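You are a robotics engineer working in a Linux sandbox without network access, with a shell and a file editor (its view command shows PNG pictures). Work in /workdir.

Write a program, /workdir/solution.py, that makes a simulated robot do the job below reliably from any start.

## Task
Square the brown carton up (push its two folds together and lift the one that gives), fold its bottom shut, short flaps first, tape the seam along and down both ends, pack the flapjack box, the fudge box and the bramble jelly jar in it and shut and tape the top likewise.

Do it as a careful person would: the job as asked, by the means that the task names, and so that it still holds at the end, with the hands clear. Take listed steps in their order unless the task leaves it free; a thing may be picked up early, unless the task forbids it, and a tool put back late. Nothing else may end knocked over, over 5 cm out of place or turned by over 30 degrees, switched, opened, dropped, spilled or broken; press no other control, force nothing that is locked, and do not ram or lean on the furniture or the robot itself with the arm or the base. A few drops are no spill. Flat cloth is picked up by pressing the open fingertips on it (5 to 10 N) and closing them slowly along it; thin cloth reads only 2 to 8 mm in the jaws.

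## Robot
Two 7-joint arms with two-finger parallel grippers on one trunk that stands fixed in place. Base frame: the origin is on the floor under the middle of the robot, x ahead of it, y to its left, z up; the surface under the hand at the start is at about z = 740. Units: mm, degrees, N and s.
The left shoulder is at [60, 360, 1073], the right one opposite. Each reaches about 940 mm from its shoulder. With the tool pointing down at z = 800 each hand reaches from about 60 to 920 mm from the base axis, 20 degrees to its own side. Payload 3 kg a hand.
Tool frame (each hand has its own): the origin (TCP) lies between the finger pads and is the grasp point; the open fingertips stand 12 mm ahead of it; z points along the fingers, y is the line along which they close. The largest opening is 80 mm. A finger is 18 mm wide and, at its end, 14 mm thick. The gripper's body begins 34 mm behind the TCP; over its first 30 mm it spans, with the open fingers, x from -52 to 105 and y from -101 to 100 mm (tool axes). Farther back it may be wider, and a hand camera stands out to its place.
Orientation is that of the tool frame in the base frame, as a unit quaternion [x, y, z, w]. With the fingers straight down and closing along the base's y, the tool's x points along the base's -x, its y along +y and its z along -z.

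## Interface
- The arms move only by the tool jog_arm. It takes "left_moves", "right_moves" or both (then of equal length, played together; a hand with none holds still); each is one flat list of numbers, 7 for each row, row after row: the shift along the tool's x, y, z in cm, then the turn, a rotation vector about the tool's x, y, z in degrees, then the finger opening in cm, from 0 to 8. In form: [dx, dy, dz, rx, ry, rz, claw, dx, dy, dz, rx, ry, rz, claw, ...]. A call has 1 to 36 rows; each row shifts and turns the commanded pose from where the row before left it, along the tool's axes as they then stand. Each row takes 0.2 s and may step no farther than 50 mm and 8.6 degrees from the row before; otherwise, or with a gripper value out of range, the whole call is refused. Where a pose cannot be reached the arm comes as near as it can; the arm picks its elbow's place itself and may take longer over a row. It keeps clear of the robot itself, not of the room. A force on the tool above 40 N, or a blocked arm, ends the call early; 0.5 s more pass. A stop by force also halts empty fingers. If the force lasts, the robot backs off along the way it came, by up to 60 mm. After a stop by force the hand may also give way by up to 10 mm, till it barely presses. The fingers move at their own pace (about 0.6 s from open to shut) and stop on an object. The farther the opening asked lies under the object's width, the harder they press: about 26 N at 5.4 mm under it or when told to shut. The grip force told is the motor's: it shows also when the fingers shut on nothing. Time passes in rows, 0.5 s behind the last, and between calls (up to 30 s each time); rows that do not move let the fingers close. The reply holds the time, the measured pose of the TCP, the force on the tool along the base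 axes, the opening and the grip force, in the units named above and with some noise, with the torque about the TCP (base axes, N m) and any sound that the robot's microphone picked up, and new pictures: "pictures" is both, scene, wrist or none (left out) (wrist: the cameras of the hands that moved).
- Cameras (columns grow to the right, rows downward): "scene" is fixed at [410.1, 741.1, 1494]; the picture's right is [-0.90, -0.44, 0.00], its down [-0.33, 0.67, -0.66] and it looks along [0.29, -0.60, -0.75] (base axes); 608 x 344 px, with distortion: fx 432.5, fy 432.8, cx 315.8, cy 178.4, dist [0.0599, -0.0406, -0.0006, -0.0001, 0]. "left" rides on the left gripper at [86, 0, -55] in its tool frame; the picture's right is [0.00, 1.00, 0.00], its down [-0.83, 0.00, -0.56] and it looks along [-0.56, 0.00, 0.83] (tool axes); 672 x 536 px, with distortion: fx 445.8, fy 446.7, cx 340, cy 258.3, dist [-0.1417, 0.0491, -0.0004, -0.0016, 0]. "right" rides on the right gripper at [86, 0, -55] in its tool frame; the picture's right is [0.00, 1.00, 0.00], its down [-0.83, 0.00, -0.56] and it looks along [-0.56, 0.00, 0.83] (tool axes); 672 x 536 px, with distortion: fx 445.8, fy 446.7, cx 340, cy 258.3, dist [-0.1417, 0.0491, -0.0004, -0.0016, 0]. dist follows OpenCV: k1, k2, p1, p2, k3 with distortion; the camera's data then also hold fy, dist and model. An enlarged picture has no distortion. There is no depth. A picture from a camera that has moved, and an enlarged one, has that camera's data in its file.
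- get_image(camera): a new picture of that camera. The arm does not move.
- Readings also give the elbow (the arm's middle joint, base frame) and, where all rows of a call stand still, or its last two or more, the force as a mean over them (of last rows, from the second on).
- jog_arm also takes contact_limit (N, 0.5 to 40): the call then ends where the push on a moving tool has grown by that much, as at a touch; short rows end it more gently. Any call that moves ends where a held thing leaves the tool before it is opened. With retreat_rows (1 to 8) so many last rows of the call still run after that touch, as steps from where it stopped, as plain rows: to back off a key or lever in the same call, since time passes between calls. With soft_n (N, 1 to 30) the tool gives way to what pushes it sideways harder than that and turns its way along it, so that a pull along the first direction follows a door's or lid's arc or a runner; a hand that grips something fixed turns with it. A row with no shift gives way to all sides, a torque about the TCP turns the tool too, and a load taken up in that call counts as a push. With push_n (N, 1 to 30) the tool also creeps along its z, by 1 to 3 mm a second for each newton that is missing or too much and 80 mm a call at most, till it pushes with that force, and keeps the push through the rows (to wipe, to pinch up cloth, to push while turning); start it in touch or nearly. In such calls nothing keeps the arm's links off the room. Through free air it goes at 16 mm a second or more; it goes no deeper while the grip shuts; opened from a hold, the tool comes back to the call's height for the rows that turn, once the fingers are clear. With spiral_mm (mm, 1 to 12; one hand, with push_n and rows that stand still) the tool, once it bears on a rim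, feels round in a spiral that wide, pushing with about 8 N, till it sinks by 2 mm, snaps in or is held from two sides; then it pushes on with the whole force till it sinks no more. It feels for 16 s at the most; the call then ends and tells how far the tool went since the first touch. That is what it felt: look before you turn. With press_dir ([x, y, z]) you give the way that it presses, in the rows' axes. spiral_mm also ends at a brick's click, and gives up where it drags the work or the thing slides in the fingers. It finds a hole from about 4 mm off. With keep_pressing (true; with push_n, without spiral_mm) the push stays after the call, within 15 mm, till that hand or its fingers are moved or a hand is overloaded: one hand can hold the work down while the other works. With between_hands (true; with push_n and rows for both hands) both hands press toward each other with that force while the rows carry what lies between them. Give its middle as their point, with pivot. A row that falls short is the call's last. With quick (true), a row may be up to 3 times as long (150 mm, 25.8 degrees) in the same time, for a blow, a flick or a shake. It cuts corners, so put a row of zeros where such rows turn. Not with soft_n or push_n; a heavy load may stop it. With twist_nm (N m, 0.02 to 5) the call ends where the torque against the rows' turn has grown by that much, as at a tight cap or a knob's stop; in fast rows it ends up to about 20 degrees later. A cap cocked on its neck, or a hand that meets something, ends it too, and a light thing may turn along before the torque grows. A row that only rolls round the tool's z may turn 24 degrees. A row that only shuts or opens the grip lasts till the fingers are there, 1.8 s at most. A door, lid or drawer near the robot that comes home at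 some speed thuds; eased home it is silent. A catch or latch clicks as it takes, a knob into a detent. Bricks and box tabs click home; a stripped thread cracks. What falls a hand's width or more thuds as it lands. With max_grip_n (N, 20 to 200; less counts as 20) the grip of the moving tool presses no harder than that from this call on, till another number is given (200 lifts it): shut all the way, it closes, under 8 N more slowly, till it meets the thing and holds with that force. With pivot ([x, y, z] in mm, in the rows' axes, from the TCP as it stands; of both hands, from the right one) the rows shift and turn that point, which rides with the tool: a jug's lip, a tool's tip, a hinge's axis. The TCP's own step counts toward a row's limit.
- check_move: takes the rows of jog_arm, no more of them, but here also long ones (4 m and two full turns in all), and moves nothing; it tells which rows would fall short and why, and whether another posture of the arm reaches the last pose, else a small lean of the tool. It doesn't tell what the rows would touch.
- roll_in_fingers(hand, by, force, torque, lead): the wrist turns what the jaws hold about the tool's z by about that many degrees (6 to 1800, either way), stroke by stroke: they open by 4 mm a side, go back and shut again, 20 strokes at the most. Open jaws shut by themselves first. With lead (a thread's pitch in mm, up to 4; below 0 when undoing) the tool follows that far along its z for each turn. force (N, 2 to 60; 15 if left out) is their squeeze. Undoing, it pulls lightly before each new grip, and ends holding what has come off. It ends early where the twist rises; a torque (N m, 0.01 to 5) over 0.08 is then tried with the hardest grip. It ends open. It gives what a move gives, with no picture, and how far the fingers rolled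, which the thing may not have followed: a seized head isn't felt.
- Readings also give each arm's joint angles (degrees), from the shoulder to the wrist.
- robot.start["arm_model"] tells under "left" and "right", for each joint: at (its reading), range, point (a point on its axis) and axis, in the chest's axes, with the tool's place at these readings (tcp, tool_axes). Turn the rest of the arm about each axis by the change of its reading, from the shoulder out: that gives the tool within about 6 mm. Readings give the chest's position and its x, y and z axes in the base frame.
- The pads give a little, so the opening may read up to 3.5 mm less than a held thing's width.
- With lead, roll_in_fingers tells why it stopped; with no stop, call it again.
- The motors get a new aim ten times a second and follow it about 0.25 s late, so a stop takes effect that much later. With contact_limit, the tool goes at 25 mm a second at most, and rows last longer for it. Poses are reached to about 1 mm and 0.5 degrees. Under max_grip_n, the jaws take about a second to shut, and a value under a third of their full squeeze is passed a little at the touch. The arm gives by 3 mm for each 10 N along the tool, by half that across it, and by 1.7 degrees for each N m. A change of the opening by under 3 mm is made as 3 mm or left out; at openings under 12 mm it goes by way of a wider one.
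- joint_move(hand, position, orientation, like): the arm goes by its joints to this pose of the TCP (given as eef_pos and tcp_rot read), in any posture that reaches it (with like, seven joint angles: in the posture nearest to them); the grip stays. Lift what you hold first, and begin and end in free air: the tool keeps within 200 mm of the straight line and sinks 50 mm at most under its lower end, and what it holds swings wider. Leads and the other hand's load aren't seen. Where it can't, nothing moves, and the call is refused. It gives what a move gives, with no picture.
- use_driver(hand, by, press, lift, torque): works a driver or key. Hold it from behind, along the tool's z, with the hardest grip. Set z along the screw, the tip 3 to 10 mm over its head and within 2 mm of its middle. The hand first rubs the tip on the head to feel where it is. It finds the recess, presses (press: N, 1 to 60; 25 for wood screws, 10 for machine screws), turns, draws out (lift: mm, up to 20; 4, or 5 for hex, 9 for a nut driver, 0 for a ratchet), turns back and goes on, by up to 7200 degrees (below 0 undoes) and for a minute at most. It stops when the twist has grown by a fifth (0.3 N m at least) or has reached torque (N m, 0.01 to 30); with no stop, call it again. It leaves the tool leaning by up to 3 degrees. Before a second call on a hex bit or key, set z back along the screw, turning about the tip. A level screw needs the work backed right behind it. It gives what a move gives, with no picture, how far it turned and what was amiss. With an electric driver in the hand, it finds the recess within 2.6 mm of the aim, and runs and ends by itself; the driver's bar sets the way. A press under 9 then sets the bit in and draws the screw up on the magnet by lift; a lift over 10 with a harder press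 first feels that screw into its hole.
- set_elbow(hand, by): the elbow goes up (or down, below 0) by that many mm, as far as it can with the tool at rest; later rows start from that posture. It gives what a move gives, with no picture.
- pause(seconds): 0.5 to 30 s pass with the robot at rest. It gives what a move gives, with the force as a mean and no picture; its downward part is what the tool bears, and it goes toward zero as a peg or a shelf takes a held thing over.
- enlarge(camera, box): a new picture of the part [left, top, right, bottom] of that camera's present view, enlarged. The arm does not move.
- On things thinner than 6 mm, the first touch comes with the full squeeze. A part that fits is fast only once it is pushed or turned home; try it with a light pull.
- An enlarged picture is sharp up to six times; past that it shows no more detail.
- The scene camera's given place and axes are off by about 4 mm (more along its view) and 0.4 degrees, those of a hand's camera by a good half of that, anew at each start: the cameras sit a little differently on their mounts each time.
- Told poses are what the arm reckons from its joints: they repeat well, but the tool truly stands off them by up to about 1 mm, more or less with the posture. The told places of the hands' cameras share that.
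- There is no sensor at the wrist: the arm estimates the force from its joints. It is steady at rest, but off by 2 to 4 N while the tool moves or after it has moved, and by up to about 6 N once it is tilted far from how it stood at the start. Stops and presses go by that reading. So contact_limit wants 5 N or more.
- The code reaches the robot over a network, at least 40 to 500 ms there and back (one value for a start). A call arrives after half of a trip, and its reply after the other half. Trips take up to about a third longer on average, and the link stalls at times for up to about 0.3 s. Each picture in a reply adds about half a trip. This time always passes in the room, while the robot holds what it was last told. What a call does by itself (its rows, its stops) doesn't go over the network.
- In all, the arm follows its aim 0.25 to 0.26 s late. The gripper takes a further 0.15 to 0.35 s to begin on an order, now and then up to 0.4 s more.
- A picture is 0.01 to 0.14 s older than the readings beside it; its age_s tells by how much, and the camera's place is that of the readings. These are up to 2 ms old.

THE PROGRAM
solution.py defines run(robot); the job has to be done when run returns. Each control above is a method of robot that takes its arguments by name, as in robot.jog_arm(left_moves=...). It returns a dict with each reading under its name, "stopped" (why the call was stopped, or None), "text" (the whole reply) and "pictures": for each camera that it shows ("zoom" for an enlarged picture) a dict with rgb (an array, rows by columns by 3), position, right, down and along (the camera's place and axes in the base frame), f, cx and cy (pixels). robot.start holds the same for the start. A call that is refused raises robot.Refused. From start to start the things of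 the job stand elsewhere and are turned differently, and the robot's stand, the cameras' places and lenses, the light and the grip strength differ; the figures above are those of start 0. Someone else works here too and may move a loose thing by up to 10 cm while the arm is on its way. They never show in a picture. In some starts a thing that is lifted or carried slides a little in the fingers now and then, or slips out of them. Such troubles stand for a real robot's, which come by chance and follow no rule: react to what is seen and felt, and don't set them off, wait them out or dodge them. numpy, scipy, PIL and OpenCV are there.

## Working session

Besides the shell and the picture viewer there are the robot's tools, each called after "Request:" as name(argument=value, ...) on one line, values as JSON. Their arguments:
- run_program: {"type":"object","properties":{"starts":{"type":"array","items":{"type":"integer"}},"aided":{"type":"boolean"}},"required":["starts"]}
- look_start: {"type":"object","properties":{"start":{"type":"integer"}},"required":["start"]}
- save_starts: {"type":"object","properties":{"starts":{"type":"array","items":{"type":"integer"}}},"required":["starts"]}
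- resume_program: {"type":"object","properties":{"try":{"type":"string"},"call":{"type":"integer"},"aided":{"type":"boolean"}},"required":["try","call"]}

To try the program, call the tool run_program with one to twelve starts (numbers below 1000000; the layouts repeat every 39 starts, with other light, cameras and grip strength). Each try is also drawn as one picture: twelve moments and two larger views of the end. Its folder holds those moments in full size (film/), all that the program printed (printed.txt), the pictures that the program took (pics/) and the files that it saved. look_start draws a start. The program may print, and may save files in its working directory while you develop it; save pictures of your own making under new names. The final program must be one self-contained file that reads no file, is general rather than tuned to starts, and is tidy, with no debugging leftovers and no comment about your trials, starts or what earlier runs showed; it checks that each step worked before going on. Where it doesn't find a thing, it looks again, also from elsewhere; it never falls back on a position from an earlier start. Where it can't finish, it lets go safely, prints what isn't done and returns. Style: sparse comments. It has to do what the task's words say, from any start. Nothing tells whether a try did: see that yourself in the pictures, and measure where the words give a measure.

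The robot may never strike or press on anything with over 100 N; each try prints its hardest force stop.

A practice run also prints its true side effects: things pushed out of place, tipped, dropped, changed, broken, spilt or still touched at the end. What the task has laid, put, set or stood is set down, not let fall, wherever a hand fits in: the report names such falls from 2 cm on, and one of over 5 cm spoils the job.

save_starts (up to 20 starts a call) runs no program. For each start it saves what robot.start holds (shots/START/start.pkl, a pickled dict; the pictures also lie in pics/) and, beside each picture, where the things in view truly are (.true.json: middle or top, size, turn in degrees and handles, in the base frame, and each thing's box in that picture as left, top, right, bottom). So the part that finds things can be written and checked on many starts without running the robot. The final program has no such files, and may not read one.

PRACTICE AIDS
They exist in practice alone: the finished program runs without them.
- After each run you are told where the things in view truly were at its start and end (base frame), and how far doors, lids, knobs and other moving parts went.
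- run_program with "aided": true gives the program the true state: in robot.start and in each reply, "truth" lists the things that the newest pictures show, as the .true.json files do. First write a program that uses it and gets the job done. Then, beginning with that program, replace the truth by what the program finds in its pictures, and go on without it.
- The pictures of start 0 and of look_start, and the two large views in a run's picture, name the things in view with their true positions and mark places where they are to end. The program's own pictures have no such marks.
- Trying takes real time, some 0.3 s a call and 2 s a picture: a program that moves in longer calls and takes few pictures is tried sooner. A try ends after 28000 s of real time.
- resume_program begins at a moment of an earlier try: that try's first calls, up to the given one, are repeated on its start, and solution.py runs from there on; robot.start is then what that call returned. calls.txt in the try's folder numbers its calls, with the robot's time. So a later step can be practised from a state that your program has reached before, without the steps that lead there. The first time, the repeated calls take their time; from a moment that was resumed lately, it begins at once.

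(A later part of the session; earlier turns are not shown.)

```bash
cd /workdir; wc -l src/*.py dev/*.py; cat dev/sm.sh dev/lg.sh; ls -d */ | head -50
```

```text
   165 src/10_geom.py
   145 src/20_arm.py
   156 src/30_bot.py
   148 src/35_things.py
   279 src/40_vision.py
   745 src/50_job.py
    46 dev/cam.py
    93 dev/dry.py
     2 dev/e.py
    21 dev/e1.py
     2 dev/e_full.py
     7 dev/ed.py
    10 dev/ev.py
   119 dev/hook.py
    36 dev/kin.py
    42 dev/lib0.py
   109 dev/lib1.py
    16 dev/montage.py
    90 dev/plan.py
    23 dev/sv.py
    33 dev/vt.py
  2287 total
# sm.sh RUNDIR: only the oddities of a log
f=runs/$1/log.txt
awk '/^==/{step=$2" "$3; next} /ready|station|squaring/{next} /heard/&&!/thud|crack/{next}
 / e[0-9]+ /{bad=($1=="NO"); if(match($0,/err\([^)]*\)/)){split(substr($0,RSTART+4,RLENGTH-5),e,","); if(e[1]*e[1]+e[2]*e[2]>12||e[3]*e[3]>9) bad=1} if(match($0,/moved [0-9]+/)&&substr($0,RSTART+6,RLENGTH-6)+0>27) bad=1; if(bad) print step": "$0; next}
 /^[0-9]+ [0-9]+s /&&!/TROUBLE|deeper/{next} {print step": "$0}' $f | sed "s/ l e(.*//; s/  */ /g; s/'//g; s/np.int64//g" | cut -c1-${2:-190} | head -${3:-22}; cat runs/$1/printed.txt | cut -c1-150
# lg.sh RUN_DIR FROM_CALL TO_CALL: the log without the planner's lines
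awk -v a=$2 -v b=${3:-9999} '/^[0-9]+ /{n=$1} /^  ! /{n=$2} n>=a&&n<=b' runs/$1/log.txt | grep -v "ready\|station" | sed 's/ ba([^)]*)//; s/ e(/(/g; s/ F(/F(/g' | cut -c1-${4:-170}
__pycache__/
dev/
pics/
runs/
shots/
src/
start0/
tmp/
```

```bash
cd /workdir; cat src/50_job.py
```

```text
# Fingers down, camera to the hand's own side.
OUTWARD = {h: facing(-Z, SIDE[h] * Y) for h in HANDS}
# From the fingertips' edge on the side away from the camera, and on its side, to the TCP.
FROM_EDGE, FROM_CAMERA_EDGE = shift(9, 0, -12), shift(-9, 0, -12)
CARRY_LEVEL = BOARD_LEVEL + 260
PITCHES = [(-65,), (-80,), (-48,)]
OPEN_TIPS, SHUT_TIPS = [(-9, 0, 12), (9, 0, 12)], corners((-9, -14, 12), (9, 14, 12))

# The tape gun: its roller from its pose, and the hand from the roller.
ROLLER, ROLLER_RADIUS = shift(141.5, -50.5, Gun.height), 12
GRIP = shift(-186, 33.5, 5) @ turn(Y, 196)
TAPE_DEPTHS = {'far': 7.5, 'seam': 6, 'near': 7}
GUN_BALLS = [(*apply(inv(ROLLER @ GRIP), (x, y, Gun.height)), r)
             for x, y, r in ((35, 10, 58), (133, -45, 30), (95, -30, 35), (-135, -17, 20))]


def leaning(h, angle):
    """Fingers down and inward, the wrist leaning to the hand's own side."""
    return turn(X, -SIDE[h] * angle) @ OUTWARD[h]


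def viewing(target, bearing, slope, distance):
    """The hand whose camera sees the target from that bearing, `slope` degrees off the vertical."""
    return shift(target) @ turn(Z, bearing) @ turn(Y, slope) @ shift(0, 0, distance) @ turn(X, 180) @ turn(Y, 34) @ shift(-86, 0, 55)


def on_flap(frame, h, angle, r, gap, R, tips=OPEN_TIPS, half=WIDTH, wall=LONG_WALL, inside=False):
    """The hand, turned like R, with its tips on the flap of its own side, r from the crease."""
    along, normal = vec(0, -SIDE[h] * sin(angle), cos(angle)), vec(0, SIDE[h] * cos(angle), sin(angle))
    point = vec(0, SIDE[h] * half, wall) + r * along + (-gap if inside else gap + CARD) * normal
    tips, normal = apply(R, tips), -normal if inside else normal
    return frame @ shift(point - tips.mean(0) - normal * ((tips - tips.mean(0)) @ normal).min()) @ R


def both(make, *values):
    return {h: [make(h, *np.atleast_1d(v)) for v in values] for h in HANDS}


def part(plan, first, last=None):
    return {h: path[first:last] for h, path in plan.items()}


def in_turns(legs):
    """One plan from legs that the hands make one after the other."""
    plan = {h: [next(path[0] for hand, path in legs if hand == h)] for h in HANDS[::-1]}
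    for hand, path in legs:
        for h in HANDS:
            plan[h] += path if h == hand else plan[h][-1:] * len(path)
    return plan


def squaring_plan(flat, goal, inward, stretch):
    """The right hand is a stop at its fold. The left lifts the other fold and takes it past square.
    The hands in `inward` begin leaning over the carton, clear of what stands beside it; `stretch` tilts the left for reach."""
    def fold(h, angle, squeeze=0, lift=0):
        frame = blend(flat, goal @ shift(0, WIDTH, 0), np.interp(angle, [6, 70], [0, 1])) @ shift(0, 0, lift)
        first = -20 * (h in inward)
        if h == 'right':
            lean = np.interp(angle, [13, 33, 86], [first, 0, 36])
            y = -2 * WIDTH - CARD * sin(angle) + squeeze + min(lean, 0) / 10
            return frame @ shift(0, y, 2 + 18 * sin(max(lean, 0))) @ leaning(h, lean) @ FROM_EDGE
        # The near finger pushes the fold; the far one steps on to the upper wall and takes over.
        lean = np.interp(angle, [6, 28], [first, 0])
        tilt = np.interp(angle, [54, 68, 78, 86, 110], [stretch, 15, 15, 7.5, 0])
        depth = np.interp(angle, [13, 54, 64, 78, 86, 110, 132], [5 - 7 * sin(stretch), 5, 9, 9, 12, 3, 2])
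        yaw = np.interp(angle, [68, 78], [0, -20])
        y, z = 2 * LENGTH * cos(angle) + CARD * sin(min(angle, 90)) - lean / 10, 2 * CARD + 2 * LENGTH * sin(angle)
        return frame @ shift(-30, y - squeeze, z - depth) @ turn(Z, yaw) @ turn(Y, -tilt) @ leaning(h, lean) @ shift(9, 30, -12)

    steps = [(0, 10), (6, 10), (13, 6), (28, 3), (42, 2), (54, 2), (61, 1), (68, 1), (73, 1), (78, 1), 86]
    plan = both(fold, (0, -7, 110), (0, -7, 20), (0, -7), *steps)
    plan['left'] += [fold('left', a) for a in (93, 101, 110, 118, 125, 132)]
    plan['left'] += [fold('left', *a) for a in ((90, -2, 12), (88, -30, 30), (88, -130, 60))]
    plan['right'] += [fold('right', 86, -15, 10), fold('right', 86, -120, 230)]
    return plan


def tipping_path(carton, here, there, h, pitch):
    """Level fingers squeeze the long walls and tip the carton away by 90 degrees."""
    ends = [LONG_WALL + (CARD if flaps == SHUT else FLAP) for flaps in (carton.down, carton.up)]
    hull = corners((-LENGTH - CARD, 0, -ends[0]), (LENGTH + CARD, 0, ends[1]))
    start, x, z = (90, -30, 20) if carton.lying else (0, -60, 30)

    def hold(t, lift, gap, up=0):
        height = lift - apply(turn(Y, start + 90 * t), hull)[:, 2].min()
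        return (blend(here, there, t) @ shift(0, 0, height + up) @ turn(Y, 90 * t) @ shift(x, SIDE[h] * (WIDTH + CARD + gap), z)
                @ turn(Y, pitch) @ leaning(h, 77) @ turn(Z, 180) @ FROM_CAMERA_EDGE)

    turning = [(t, 8, -6) for t in np.linspace(0, 1, 10)]
    return [hold(*a) for a in ((0, 0, 50, 150), (0, 0, 22), (0, 0, -6), *turning, (1, 0, -6), (1, 0, 8), (1, 0, 30, 25), (1, 0, 50, 150))]


def sliding_path(carton, there, h, pitch, camera_up):
    R = turn(Y, pitch) @ (leaning(h, 55) @ turn(Z, 180) @ FROM_CAMERA_EDGE if camera_up else leaning(h, 45) @ FROM_EDGE)
    return [blend(carton.pose, there, t) @ shift(0, SIDE[h] * (WIDTH + CARD + gap), carton.height + 15 + up) @ R
            for t, gap, up in ((0, 60, 100), (0, 18, 0), (0, -2, 0), (.5, -2, 0), (1, -2, 0), (1, 15, 0), (1, 60, 100))]


def spreading_plan(frame):
    def press(h, angle, gap=0, lift=0):
        return shift(0, 0, lift) @ on_flap(frame, h, -angle, 58, gap, leaning(h, 18), inside=True)

    return both(press, (0, 14, 110), (0, 14), *range(0, 106, 15), 80, 60, 40, (30, 10, 90))


def short_flaps_plan(frame):
    def press(h, angle, gap=0, lift=0):
        R = turn(Z, -76) @ leaning(h, 22) @ turn(Z, 180)
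        r = np.interp(angle, [0, 45, 90, 120], [64, 52, 42, 48])
        return shift(0, 0, lift) @ on_flap(frame @ turn(Z, 90), h, angle, r, gap, R, SHUT_TIPS, LENGTH, SHORT_WALL)

    return both(press, (0, 18, 60), (0, 18), *np.linspace(0, 120, 11), 100, 80, 60, 30, (0, 18, 60))


def long_flaps_plan(frame):
    def press(h, angle, gap=0, lift=0):
        lean = np.interp(angle, [-20, 0, 30, 60], [-8, 0, 28, 42])
        if angle > 0:
            return shift(0, 0, lift) @ on_flap(frame, h, angle, np.interp(angle, [30, 90], [68, 54]), gap, leaning(h, lean))
        # A push under a splayed flap would lift the carton, so the fingers' sides take its edge.
        edge = vec(0, SIDE[h] * (WIDTH + gap - FLAP * sin(angle) + CARD * cos(angle)), LONG_WALL + FLAP * cos(angle) + lift)
        return frame @ shift(edge) @ leaning(h, lean) @ shift(9, 0, np.interp(angle, [-70, 0], [1, 9]))

    return both(press, (-75, 22, 110), (-75, 22), *range(-75, 76, 15), 95, 75, 60, 45, (30, 8), (30, 70, 70))


def pinning_legs(frame):
    """The left fingers keep the short flaps down till the first long flap is over them."""
    pins = [frame @ shift(0, 60, SHORT_WALL + CARD + 12 + z) @ OUTWARD['left'] for z in (80, 50, -21)]
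    return [('left', pins), ('right', long_flaps_plan(frame)['right'][:-5]), ('left', pins[::-1])]


def taping_legs(frame, depths=TAPE_DEPTHS):
    """The strip starts on the far wall and ends on the near one, the roller aimed so deep into each face.
    The left hand keeps the carton down."""
    end, top = LENGTH + CARD + ROLLER_RADIUS, LONG_WALL + CARD + ROLLER_RADIUS
    far, seam, near = depths.values()

    def roller(*steps):
        return 'right', [frame @ shift(x, 0, z) @ turn(Y, -tilt) @ facing(-Y, -Z) @ GRIP for x, z, tilt in steps]

    def astride(z, y=0):
        return frame @ shift(-65, y, LONG_WALL + CARD + z) @ turn(Y, -25) @ facing(-Z, -X) @ FROM_CAMERA_EDGE

    def beside(z, y=58):
        return frame @ shift(-10, y, LONG_WALL + CARD + z) @ leaning('left', 40) @ FROM_CAMERA_EDGE

    return {'above': ('left', [astride(95), astride(60)]),
            'hold': ('left', [astride(-6)]),
            'come': roller((end + 30, 150, -20), (end + 14, 14, -37)),
            'far': roller((end - far, 13, -37)),
            'up': roller((end - far, 46, -37)),
            'over': roller((end + 1, 56, -34), (end + 3, top + 4, -24), (end - 17, top + 4, -5), (end - 19, top - seam, -3)),
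            'begin': roller((45, top - seam, 3)),
            'aside': ('left', [astride(45), astride(60, 110), beside(45, 110), beside(15)]),
            'steady': ('left', [beside(-6)]),
            'along': roller((0, top - seam, 10), (30 - end, top - seam, 20), (14 - end, top - seam, 28)),
            'round': roller((-5 - end, top - 3, 50), (-6 - end, 45, 74)),
            'near': roller((near - end, 45, 74)),
            'down': roller((near - end, 13, 74)),
            'cut': roller((near - 2 - end, 13, 55), (near - 4 - end, 13, 39)),
            'off': roller((-20 - end, 17, 39)),
            'let go': ('left', [beside(15), beside(110, 150)]),
            'leave': roller((-25 - end, 110, 20))}


def picking_path(good, hold):
    T = good.middle(good.pose, good.form) @ hold
    home = shift(-40, 0, 0)
    return [raised(home @ T @ shift(0, 0, -60), CARRY_LEVEL - 60), T @ shift(0, 0, -40), T, shift(0, 0, 50) @ T, raised(home @ T, CARRY_LEVEL)]


class Job:
    def __init__(self, robot):
        self.bot = Bot(robot)
        self.board, self.flat, self.carton, self.gun = Board(), Flat(), Carton(), Gun()
        self.goods = [Good('flapjack box', 'green', 115, 50, 40), Good('fudge box', 'pink', 85, 48, 36),
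                      Jar('bramble jelly jar', 'red', 52, 52, 63).lies(False)]
        self.about = [self.flat, self.gun, *self.goods]
        self.eyes, self.work, self.held = Eyes(self.bot, self.board), None, None

    def furniture(self):
        B = self.board.pose
        return [Box(B, (-355, -2000, -800), (2000, -443, 2000)), Box(B, (-2000, -2000, -800), (2000, -620, 2000)),
                Box(B, (-200, -450, -800), (900, 460, 0)), Box(B, (-1500, 470, -800), (20, 2000, 28)),
                Box(B, (-440, 590, 0), (-120, 920, 180)), Box(B, (480, -500, 0), (900, 500, 850)),
                Box(ORIGIN, (-185, -485, 0), (215, 485, 745)), Box(ORIGIN, (-180, -30, 0), (-118, 30, 2000))]

    def solids(self, *but):
        leaflet = Box(self.board.pose @ shift(203, 0, -12) @ turn(Y, -55), (0, -100, -200), (325, 450, 0))
        return [leaflet] + [solid for thing in self.about if thing not in but for solid in thing.solids()]

    def ease(self, plan, opening, *but):
        return self.bot.ease(plan, dict.fromkeys(HANDS, opening), self.furniture(), self.solids(*but))

    def pairings(self, path, styles, opening, *but):
        """Each hand has its own best styles of a path. Gives how well the best pair goes, and pairs to try."""
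        ranks = []
        for h in HANDS:
            scores = []
            for style in styles:
                scores.append(self.ease({h: path(h, *style)}, opening, *but))
                if scores[-1] > .75:
                    break
            ranks.append((max(scores), [styles[i] for i in np.argsort(scores)[::-1][:2]]))
        return min(score for score, _ in ranks), list(itertools.product(*[best for _, best in ranks]))

    def ready(self, plans, opening=None, thing=None, moves=False, again=True):
        grip = opening if isinstance(opening, dict) else dict.fromkeys(HANDS if opening is not None else (), opening)
        own = thing.solids() if thing else []
        try:
            return self.bot.ready(plans, grip, self.furniture(), self.solids(thing), *(((), own) if moves else (own, ())))
        except NoWay:
            if not again:
                raise
        self.rest(*HANDS)
        return self.ready(plans, opening, thing, moves, False)

    def rest(self, *hands):
        for h in hands:
            shoulder = self.bot.arm[h].shoulder
            x, y, _ = self.board.pose[:3, 3] - shoulder
            ahead = planar(*shoulder[:2], np.degrees(np.arctan2(y, x)), BOARD_LEVEL + 340)
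            self.ready([{h: [ahead @ turn(Z, SIDE[h] * aside) @ planar(400, 0, -SIDE[h] * yaw) @ facing(-Z, -X)]}
                        for aside in (45, 30, 15, 0) for yaw in (0, 60)], again=False)

    def view_of(self, h, target, bearings, slopes, distance):
        """The view of a hand's camera from the first of these places that it gets to, as a list that may be empty."""
        try:
            self.ready([{h: [viewing(target, bearing, slope, distance)]} for bearing in bearings for slope in slopes], 80)
        except NoWay:
            return []
        return [self.eyes.view(h)]

    def views_of(self, thing, number, target=None):
        """Another number gives other views."""
        target, views = thing.pose[:3, 3] + thing.height * Z if target is None else target, []
        for h in thing.watchers:
            if not self.bot.load[h] and not (views and isinstance(thing, Good)):
                bearings = np.roll([125, 160, 90, 195, 60], -number) * SIDE[h] + yaw_of(self.board.pose)
                views += self.view_of(h, target, bearings, thing.slopes, thing.range * (1 + .1 * number))
        return views

    def find(self, thing, views, centre, reach):
        covers = [solid for good in self.goods[:2] if good in self.about for solid in good.solids()]
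        return bool(views) and self.eyes.find(thing, views, centre, reach, covers)

    def sees(self, thing):
        views = []
        for number in range(3):
            views += self.views_of(thing, number)
            if self.find(thing, views, thing.pose, [120 + 60 * number] * 2):
                return True
        return False

    def locate(self, thing):
        if not self.sees(thing):
            raise Trouble('the %s is not to be seen' % thing.name)

    def confirm(self, thing):
        """Looks from where the hands are."""
        hands = [h for h in HANDS if apart(self.bot.aim[h], thing.pose, 0) < 300 and (h == 'left' or self.gun in self.about)]
        return not hands or self.eyes.unmoved(thing, [self.eyes.view(h) for h in hands])

    def expect(self, fault, *state):
        """Looks whether the carton has come into this state."""
        carton, before = self.carton, copy.copy(self.carton)
        carton.becomes(*state)
        if not (self.sees(carton) and self.eyes.changed(carton, before)):
            carton.becomes(before.up, before.down, before.lying)
            raise Trouble(fault)

    def find_board(self):
        """The flat carton is found first; it tells the cameras' casts and where to seek the board."""
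        bot, eyes, flat = self.bot, self.eyes, self.flat
        views, scene = [eyes.view(h, bot.robot.start) for h in HANDS], eyes.view('scene', bot.robot.start)
        seeds = [planar(x, y, yaw, BOARD_LEVEL) for x in range(350, 900, 80) for y in range(-700, 700, 80) for yaw in range(-60, 61, 30)]
        for twist in (40, -80, 40, None):
            found = Finder(flat, views).find(seeds, self.board)
            if found:
                break
            if twist is None:
                raise Trouble('the flat carton is not to be seen')
< truncated lines 285-443 >
...ot.move(part(plan, 1, 2), dict.fromkeys(HANDS, 80), step=30)
        bot.move(part(plan, 2, 6), step=8, swing=4)
        bot.move(part(plan, 6), step=35)
        self.carton.pose = there
        self.locate(self.carton)
        self.note('slid')

    def tip_over(self):
        bot, carton = self.bot, self.carton

        def path(h, pitch):
            return tipping_path(carton, carton.pose, self.work, h, pitch)

        if apart(carton.pose, self.work) > 20 and self.pairings(path, PITCHES, 40, carton)[0] < .3:
            self.slide(self.work)
        plan = self.approach_both(path, PITCHES, 40)
        bot.move(part(plan, 1, 2), dict.fromkeys(HANDS, 40), step=30)
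        self.note('tare')
        bot.move(part(plan, 2, 3), step=8)
        self.note('squeezed')
        bot.move(part(plan, 3, -4), step=20, swing=5)
        self.note('turned')
        bot.move(part(plan, -4, -2), step=5)
        bot.move(part(plan, -2), step=35)
        carton.pose = self.work
        self.expect('the carton did not tip over', *((carton.down, carton.up) if carton.lying else (carton.up, carton.down, True)))
        self.note('tipped')

    def spread_long_flaps(self):
        bot, carton = self.bot, self.carton
        if apart(carton.pose, self.work) > 20:
            self.slide(self.work)
        plan = self.approach(carton, lambda: spreading_plan(carton.frame), 60)
        bot.move(part(plan, 1, 2), dict.fromkeys(HANDS, 60), step=25)
        bot.move(part(plan, 2, -4), step=12)
        bot.wait(3)
        bot.move(part(plan, -4), step=25)
        self.expect('the long flaps did not stay spread', SPREAD)
        self.note('spread')

    def fold_short_flaps(self):
        """Each flap is bent past shut and held, so that it stays low."""
        bot, carton = self.bot, self.carton
        plan = self.approach(carton, lambda: short_flaps_plan(carton.frame), 0)
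        bot.move(part(plan, 1, 2), dict.fromkeys(HANDS, 0), step=20)
        bot.move(part(plan, 2, -5), step=12)
        self.note('short')
        bot.wait(4)
        bot.move(part(plan, -5), step=25)
        self.expect('the short flaps did not stay folded', TUCKED)
        self.note('rest')

    def fold_long_flaps(self):
        bot, carton = self.bot, self.carton
        self.approach(carton, lambda: in_turns(pinning_legs(carton.frame)), {'left': 80, 'right': 60})
        pins, plan = pinning_legs(carton.frame)[0][1], long_flaps_plan(carton.frame)
        bot.go('left', *pins[1:], grip=80, step=15)
        self.note('pinned')
        for h in HANDS[::-1]:
            if h == 'left':
                bot.go(h, pins[1], pins[0])
                self.ready([{h: plan[h]}], 60, carton, again=False)
            bot.go(h, *plan[h][1:3], grip=60, step=30)
            bot.go(h, *plan[h][3:-5], step=12)
            self.note('long')
        bot.wait(3)
        bot.move(part(plan, -5), step=25)
        self.expect('the long flaps did not stay folded', AJAR)
        self.note('rest')

    def grasp(self, thing, h, lift, width, balls=()):
        """Shuts the fingers on the thing and lifts it."""
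        bot = self.bot
        bot.go(h, bot.aim[h], grip=0)
        bot.wait(1)
        if abs(bot.width(h) - width) > 7:
            bot.go(h, bot.aim[h], lift[0], grip=width + 24, step=10)
            raise Trouble('the fingers did not get the %s' % thing.name)
        self.about.remove(thing)
        bot.holds(h, thing.solids(), balls)
        self.held = h, thing, [*lift[::-1], bot.aim[h]]
        bot.go(h, *lift, step=25)
        self.note('%s %.1f %.1f' % (thing.name, bot.width(h), bot.now[h + '_grasp_force']))
        self.feel_load(width)

    def feel_load(self, width):
        if self.bot.width(self.held[0]) < width - 10:
            raise Dropped('the %s slipped out of the fingers' % self.held[1].name)

    def set_down(self, path):
        """Lowers what is held along the path, lets go and draws the hand back."""
        bot, h = self.bot, self.held[0]
        bot.go(h, *path[1:-1], step=30)
        bot.go(h, path[-1], step=8)
        self.note('down')
        bot.go(h, path[-1], grip=bot.width(h) + (23 if self.held[1] is self.gun else 14))
        bot.wait(.5)
        bot.holds(h)
        self.held = None
        bot.go(h, *path[-2::-1], step=30)

    def put_back(self):
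        h, thing, path = self.held
        self.ready([{h: path}])
        self.set_down(path)
        self.about.append(thing)
        self.note('put back')

    def take_gun(self):
        bot, gun = self.bot, self.gun
        self.locate(gun)
        path = self.approach(gun, lambda: {'right': [shift(0, 0, z) @ gun.pose @ ROLLER @ GRIP for z in (200, 55, 0, 25, 260)]}, 45, lead=1)['right']
        bot.go('right', *path[1:3], grip=45, step=20)
        self.grasp(gun, 'right', path[3:], 22, GUN_BALLS)

    def lay_tape(self):
        bot, carton = self.bot, self.carton
        self.approach(carton, lambda: in_turns(taping_legs(carton.frame).values()), {'left': 80})
        paces = {'above': 45, 'come': 30, 'far': 5, 'aside': 30, 'along': 10, 'near': 4, 'off': 20, 'let go': 40, 'leave': 30}
        faces = {'far': 'far', 'up': 'far', 'begin': 'seam', 'along': 'seam', 'near': 'near', 'down': 'near'}
        depths = dict(TAPE_DEPTHS)
        for name in taping_legs(carton.frame):
            h, path = taping_legs(carton.frame, depths)[name]
            bot.go(h, *path, grip={'above': 80, 'aside': 70}.get(name), step=paces.get(name, 8), swing=5 if h == 'right' else 8)
            # Where the tape is not heard to unwind, the roller presses harder.
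            while name in faces and 'rip' not in bot.now.get('heard', '') and depths[faces[name]] < 13:
                depths[faces[name]] += 2
                self.note('deeper')
                bot.go(h, taping_legs(carton.frame, depths)[name][1][-1])
            self.feel_load(22)
            self.note(name)

    def tape(self):
        carton = self.carton
        self.take_gun()
        self.lay_tape()
        self.put_back()
        self.expect('the tape does not hold the flaps', SHUT)
        end = apply(carton.frame, (LENGTH, 0, 30))
        for h in HANDS:
            if self.eyes.taped(carton)[2] is None:
                carton.views += self.view_of(h, end, vec(50, 65, 35) * SIDE[h] + yaw_of(carton.pose), (45, 30), 280)
        self.note('taped')
        if False in self.eyes.taped(carton):
            raise Trouble('the tape does not lie along the seam and down both ends')

    def picks(self, good, holds, hands):
        """The holds and hands with which the good is easy to take, the best first."""
        found = []
        for hold, h in itertools.product(holds, hands):
            found.append((self.ease({h: picking_path(good, hold)}, good.size[1] + 14, good), hold, h))
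            if sum(score > .6 for score, *_ in found) == 3:
                break
        return [pick for score, *pick in sorted(found, key=lambda f: -min(f[0], .6)) if score > .15]

    def carry(self, good, picks, places):
        """Takes the good by one of the picks and lets it go at the end of one of the paths that `places` gives for that hold."""
        (h, path), = self.approach(good, lambda hold, h: {h: picking_path(good, hold)}, good.size[1] + 14, picks, lead=1).items()
        hold = inv(good.middle(good.pose, good.form)) @ path[2]
        self.bot.go(h, *path[1:3], step=15)
        self.grasp(good, h, path[3:], good.size[1])
        path = self.approach(self.carton, lambda k: {h: places(hold)[k]}, None, [(k,) for k in range(len(places(hold)))])[h]
        self.feel_load(good.size[1])
        self.set_down(path)
        T = path[-1] @ inv(hold)
        good.pose, good.form = planar(*T[:2, 3], yaw_of(T), BOARD_LEVEL), (0, 0, T[2, 3] - good.height - BOARD_LEVEL)
        self.note('placed')

    def packing_holds(self, good):
        if isinstance(good, Jar):
            return [] if good.lying else [planar(0, 0, a, good.height - 5) @ facing(-Z, -X) for a in (0, -45, 45, -90, 90, 180)]
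        return [planar(x, 0, a, good.height - 6) @ turn(Y, -20) @ facing(-Z, X) for x in (0, -12, 12) for a in (180, 0)]

    def packing_paths(self, good, hold=None):
        """The boxes go one on the other in the middle, the only place where the hand fits in; the jar stands beside them."""
        flapjack, fudge, jar = self.goods
        floor = self.carton.frame @ shift(0, 0, -LONG_WALL)
        if good is jar:
            ends = [[floor @ shift(x, 0, z) @ facing(-Z, -X) for x, z in ((53, 100), (57, 72.5))]]
        else:
            level, hold = good.height + (flapjack.size[2] if good is fudge else 0), self.packing_holds(good)[1]
            ends = [[floor @ planar(x, 5 * side, 90 * side, level + z) @ hold for x, z in ((0, 25), (-6, 2))] for side in (1, -1)]
        return [[raised(end[0], CARRY_LEVEL)] + end for end in ends]

    def free_spot(self, good, hold, h, hands):
        """A path that stands the good on a free spot where one of the hands can take it for packing."""
        sample, near = type(good)(good.name, good.colours[0], *good.size), self.solids(good)
        spots = [self.board.pose @ shift(v, u, 0) for v in range(-110, 111, 55) for u in range(-200, 341, 45)]
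        rooms = [margin([(0, 0, 20), (0, 0, 150)], [T, T], near) for T in spots]
        for k, yaw in itertools.product(np.argsort(rooms)[:-17:-1], range(0, 360, 45)):
            sample.pose = spots[k] @ turn(Z, yaw)
            T = sample.pose @ shift(0, 0, good.height + 1.5) @ hold
            path = [raised(T, CARRY_LEVEL), shift(0, 0, 30) @ T, T]
            if (rooms[k] > good.size[0] / 2 + 20 and self.ease({h: path}, good.size[1] + 14, good) > .4
                    and self.picks(sample, self.packing_holds(sample)[:2], hands)):
                return path

    def set_aside(self, good, hands):
        """Stands the good upright where it is easier to take. False if it cannot be."""
        if good.lying:
            holds = [turn(Y, -62) @ shift(0, 0, 8) @ facing(-Z, X)]
        elif isinstance(good, Jar):
            holds = [planar(0, 0, a, good.height - 12) @ turn(Y, tilt) @ facing(-Z, X) for tilt in (0, -25, -45) for a in range(0, 360, 45)]
        else:
            holds = [planar(x * good.size[0], 0, a, good.height - 10) @ turn(X, skew) @ turn(Y, tilt) @ facing(-Z, X)
                     for skew in (0, 10, -10, 20, -20) for x in (0, -.25, .25) for tilt in (0, -25, -45) for a in (0, 180)]
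        for pick in self.picks(good, holds, HANDS):
            path = self.free_spot(good, *pick, hands)
            if path:
                self.carry(good, [pick], lambda hold: [path])
                self.about.append(good)
                self.locate(good)
                return True
        return False

    def packers(self, good):
        return [h for h in HANDS if any(self.ease({h: path}, 50, self.carton, *self.goods) > .15 for path in self.packing_paths(good))]

    def make_room(self):
        """Goods that could not be taken from beside the spread flaps are set aside before."""
        for good in self.goods:
            self.carton.becomes(SPREAD)
            beside = min(solid.distance(good.pose[:3, 3] + 130 * Z) for solid in self.carton.solids()) < 115
            blocked = beside and not self.picks(good, self.packing_holds(good), self.packers(good))
            self.carton.becomes(OPEN)
            if blocked:
                self.locate(good)
                self.set_aside(good, self.packers(good))

    def put_in(self, good):
        hands = self.packers(good)
        self.locate(good)
        for _ in range(3):
            picks = self.picks(good, self.packing_holds(good), hands)
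            if picks:
                return self.carry(good, picks, partial(self.packing_paths, good))
            # Either the good itself is set aside, or what stands in the way.
            near = sorted((other for other in self.goods if other in self.about), key=lambda other: apart(other.pose, good.pose, 0))
            if not any(self.set_aside(other, hands) for other in near[:2]):
                break
        raise Trouble('the %s is out of reach' % good.name)

    def pack(self, good):
        carton, eyes = self.carton, self.eyes
        if good in self.about:
            self.put_in(good)
        hands = sorted(HANDS, key=lambda h: apart(self.bot.aim[h], carton.pose, 0))
        if eyes.shows(good, carton, [eyes.view(hands[0])]):
            return
        for h in hands:
            if eyes.shows(good, carton, self.view_of(h, carton.frame[:3, 3], vec(125, 160, 90) * SIDE[h] + yaw_of(carton.pose), (20, 30), 330)):
                return
        self.about.append(good)
        raise Trouble('the %s does not show in the carton' % good.name)

    def recover(self, trouble):
        """Takes the hands off the work; what one of them still holds is put back."""
        bot = self.bot
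        if self.held and (isinstance(trouble, Dropped) or bot.width(self.held[0]) < 10):
            h, thing, path = self.held
            thing.pose = shift(*(bot.aim[h] - path[-1])[:2, 3], 0) @ thing.pose
            if thing is self.gun or min(solid.distance(thing.pose[:3, 3] + 20 * Z) for solid in self.carton.solids()) > 0:
                self.about.append(thing)
            bot.holds(h)
            bot.opening[h], self.held = 80, None
        for h in HANDS:
            with contextlib.suppress(Trouble):
                back = bot.aim[h] @ shift(0, 0, -20)
                bot.go(h, back, raised(back, max(back[2, 3], min(back[2, 3] + 120, CARRY_LEVEL + 40))), step=20)
        if self.held:
            self.put_back()

    def persist(self, step):
        for tries_left in (2, 1, 0):
            try:
                return step()
            except Trouble as trouble:
                self.note('TROUBLE %s' % trouble)
                self.recover(trouble)
                if not tries_left:
                    raise

    def do(self):
        closing = [self.fold_short_flaps, self.fold_long_flaps]
        stages = [('square the carton up', [self.survey, self.choose_station, self.square_up]),
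                  ('fold the bottom shut', [self.tip_over, self.spread_long_flaps, *closing]), ('tape the bottom', [self.tape]),
                  ('turn the carton over', [self.tip_over, self.tip_over, self.make_room, self.spread_long_flaps]),
                  *[('pack the ' + good.name, [partial(self.pack, good)]) for good in self.goods],
                  ('fold the top shut', closing), ('tape the top', [self.tape])]
        try:
            while stages:
                for step in stages[0][1]:
                    self.persist(step)
                del stages[0]
        except (Trouble, self.bot.robot.Refused) as trouble:
            print('Stopped: %s. Not done: %s.' % (trouble, ', '.join(name for name, _ in stages)))
        if self.board.pose is not None:
            with contextlib.suppress(Trouble):
                self.rest(*HANDS)


def run(robot):
    Job(robot).do()
```

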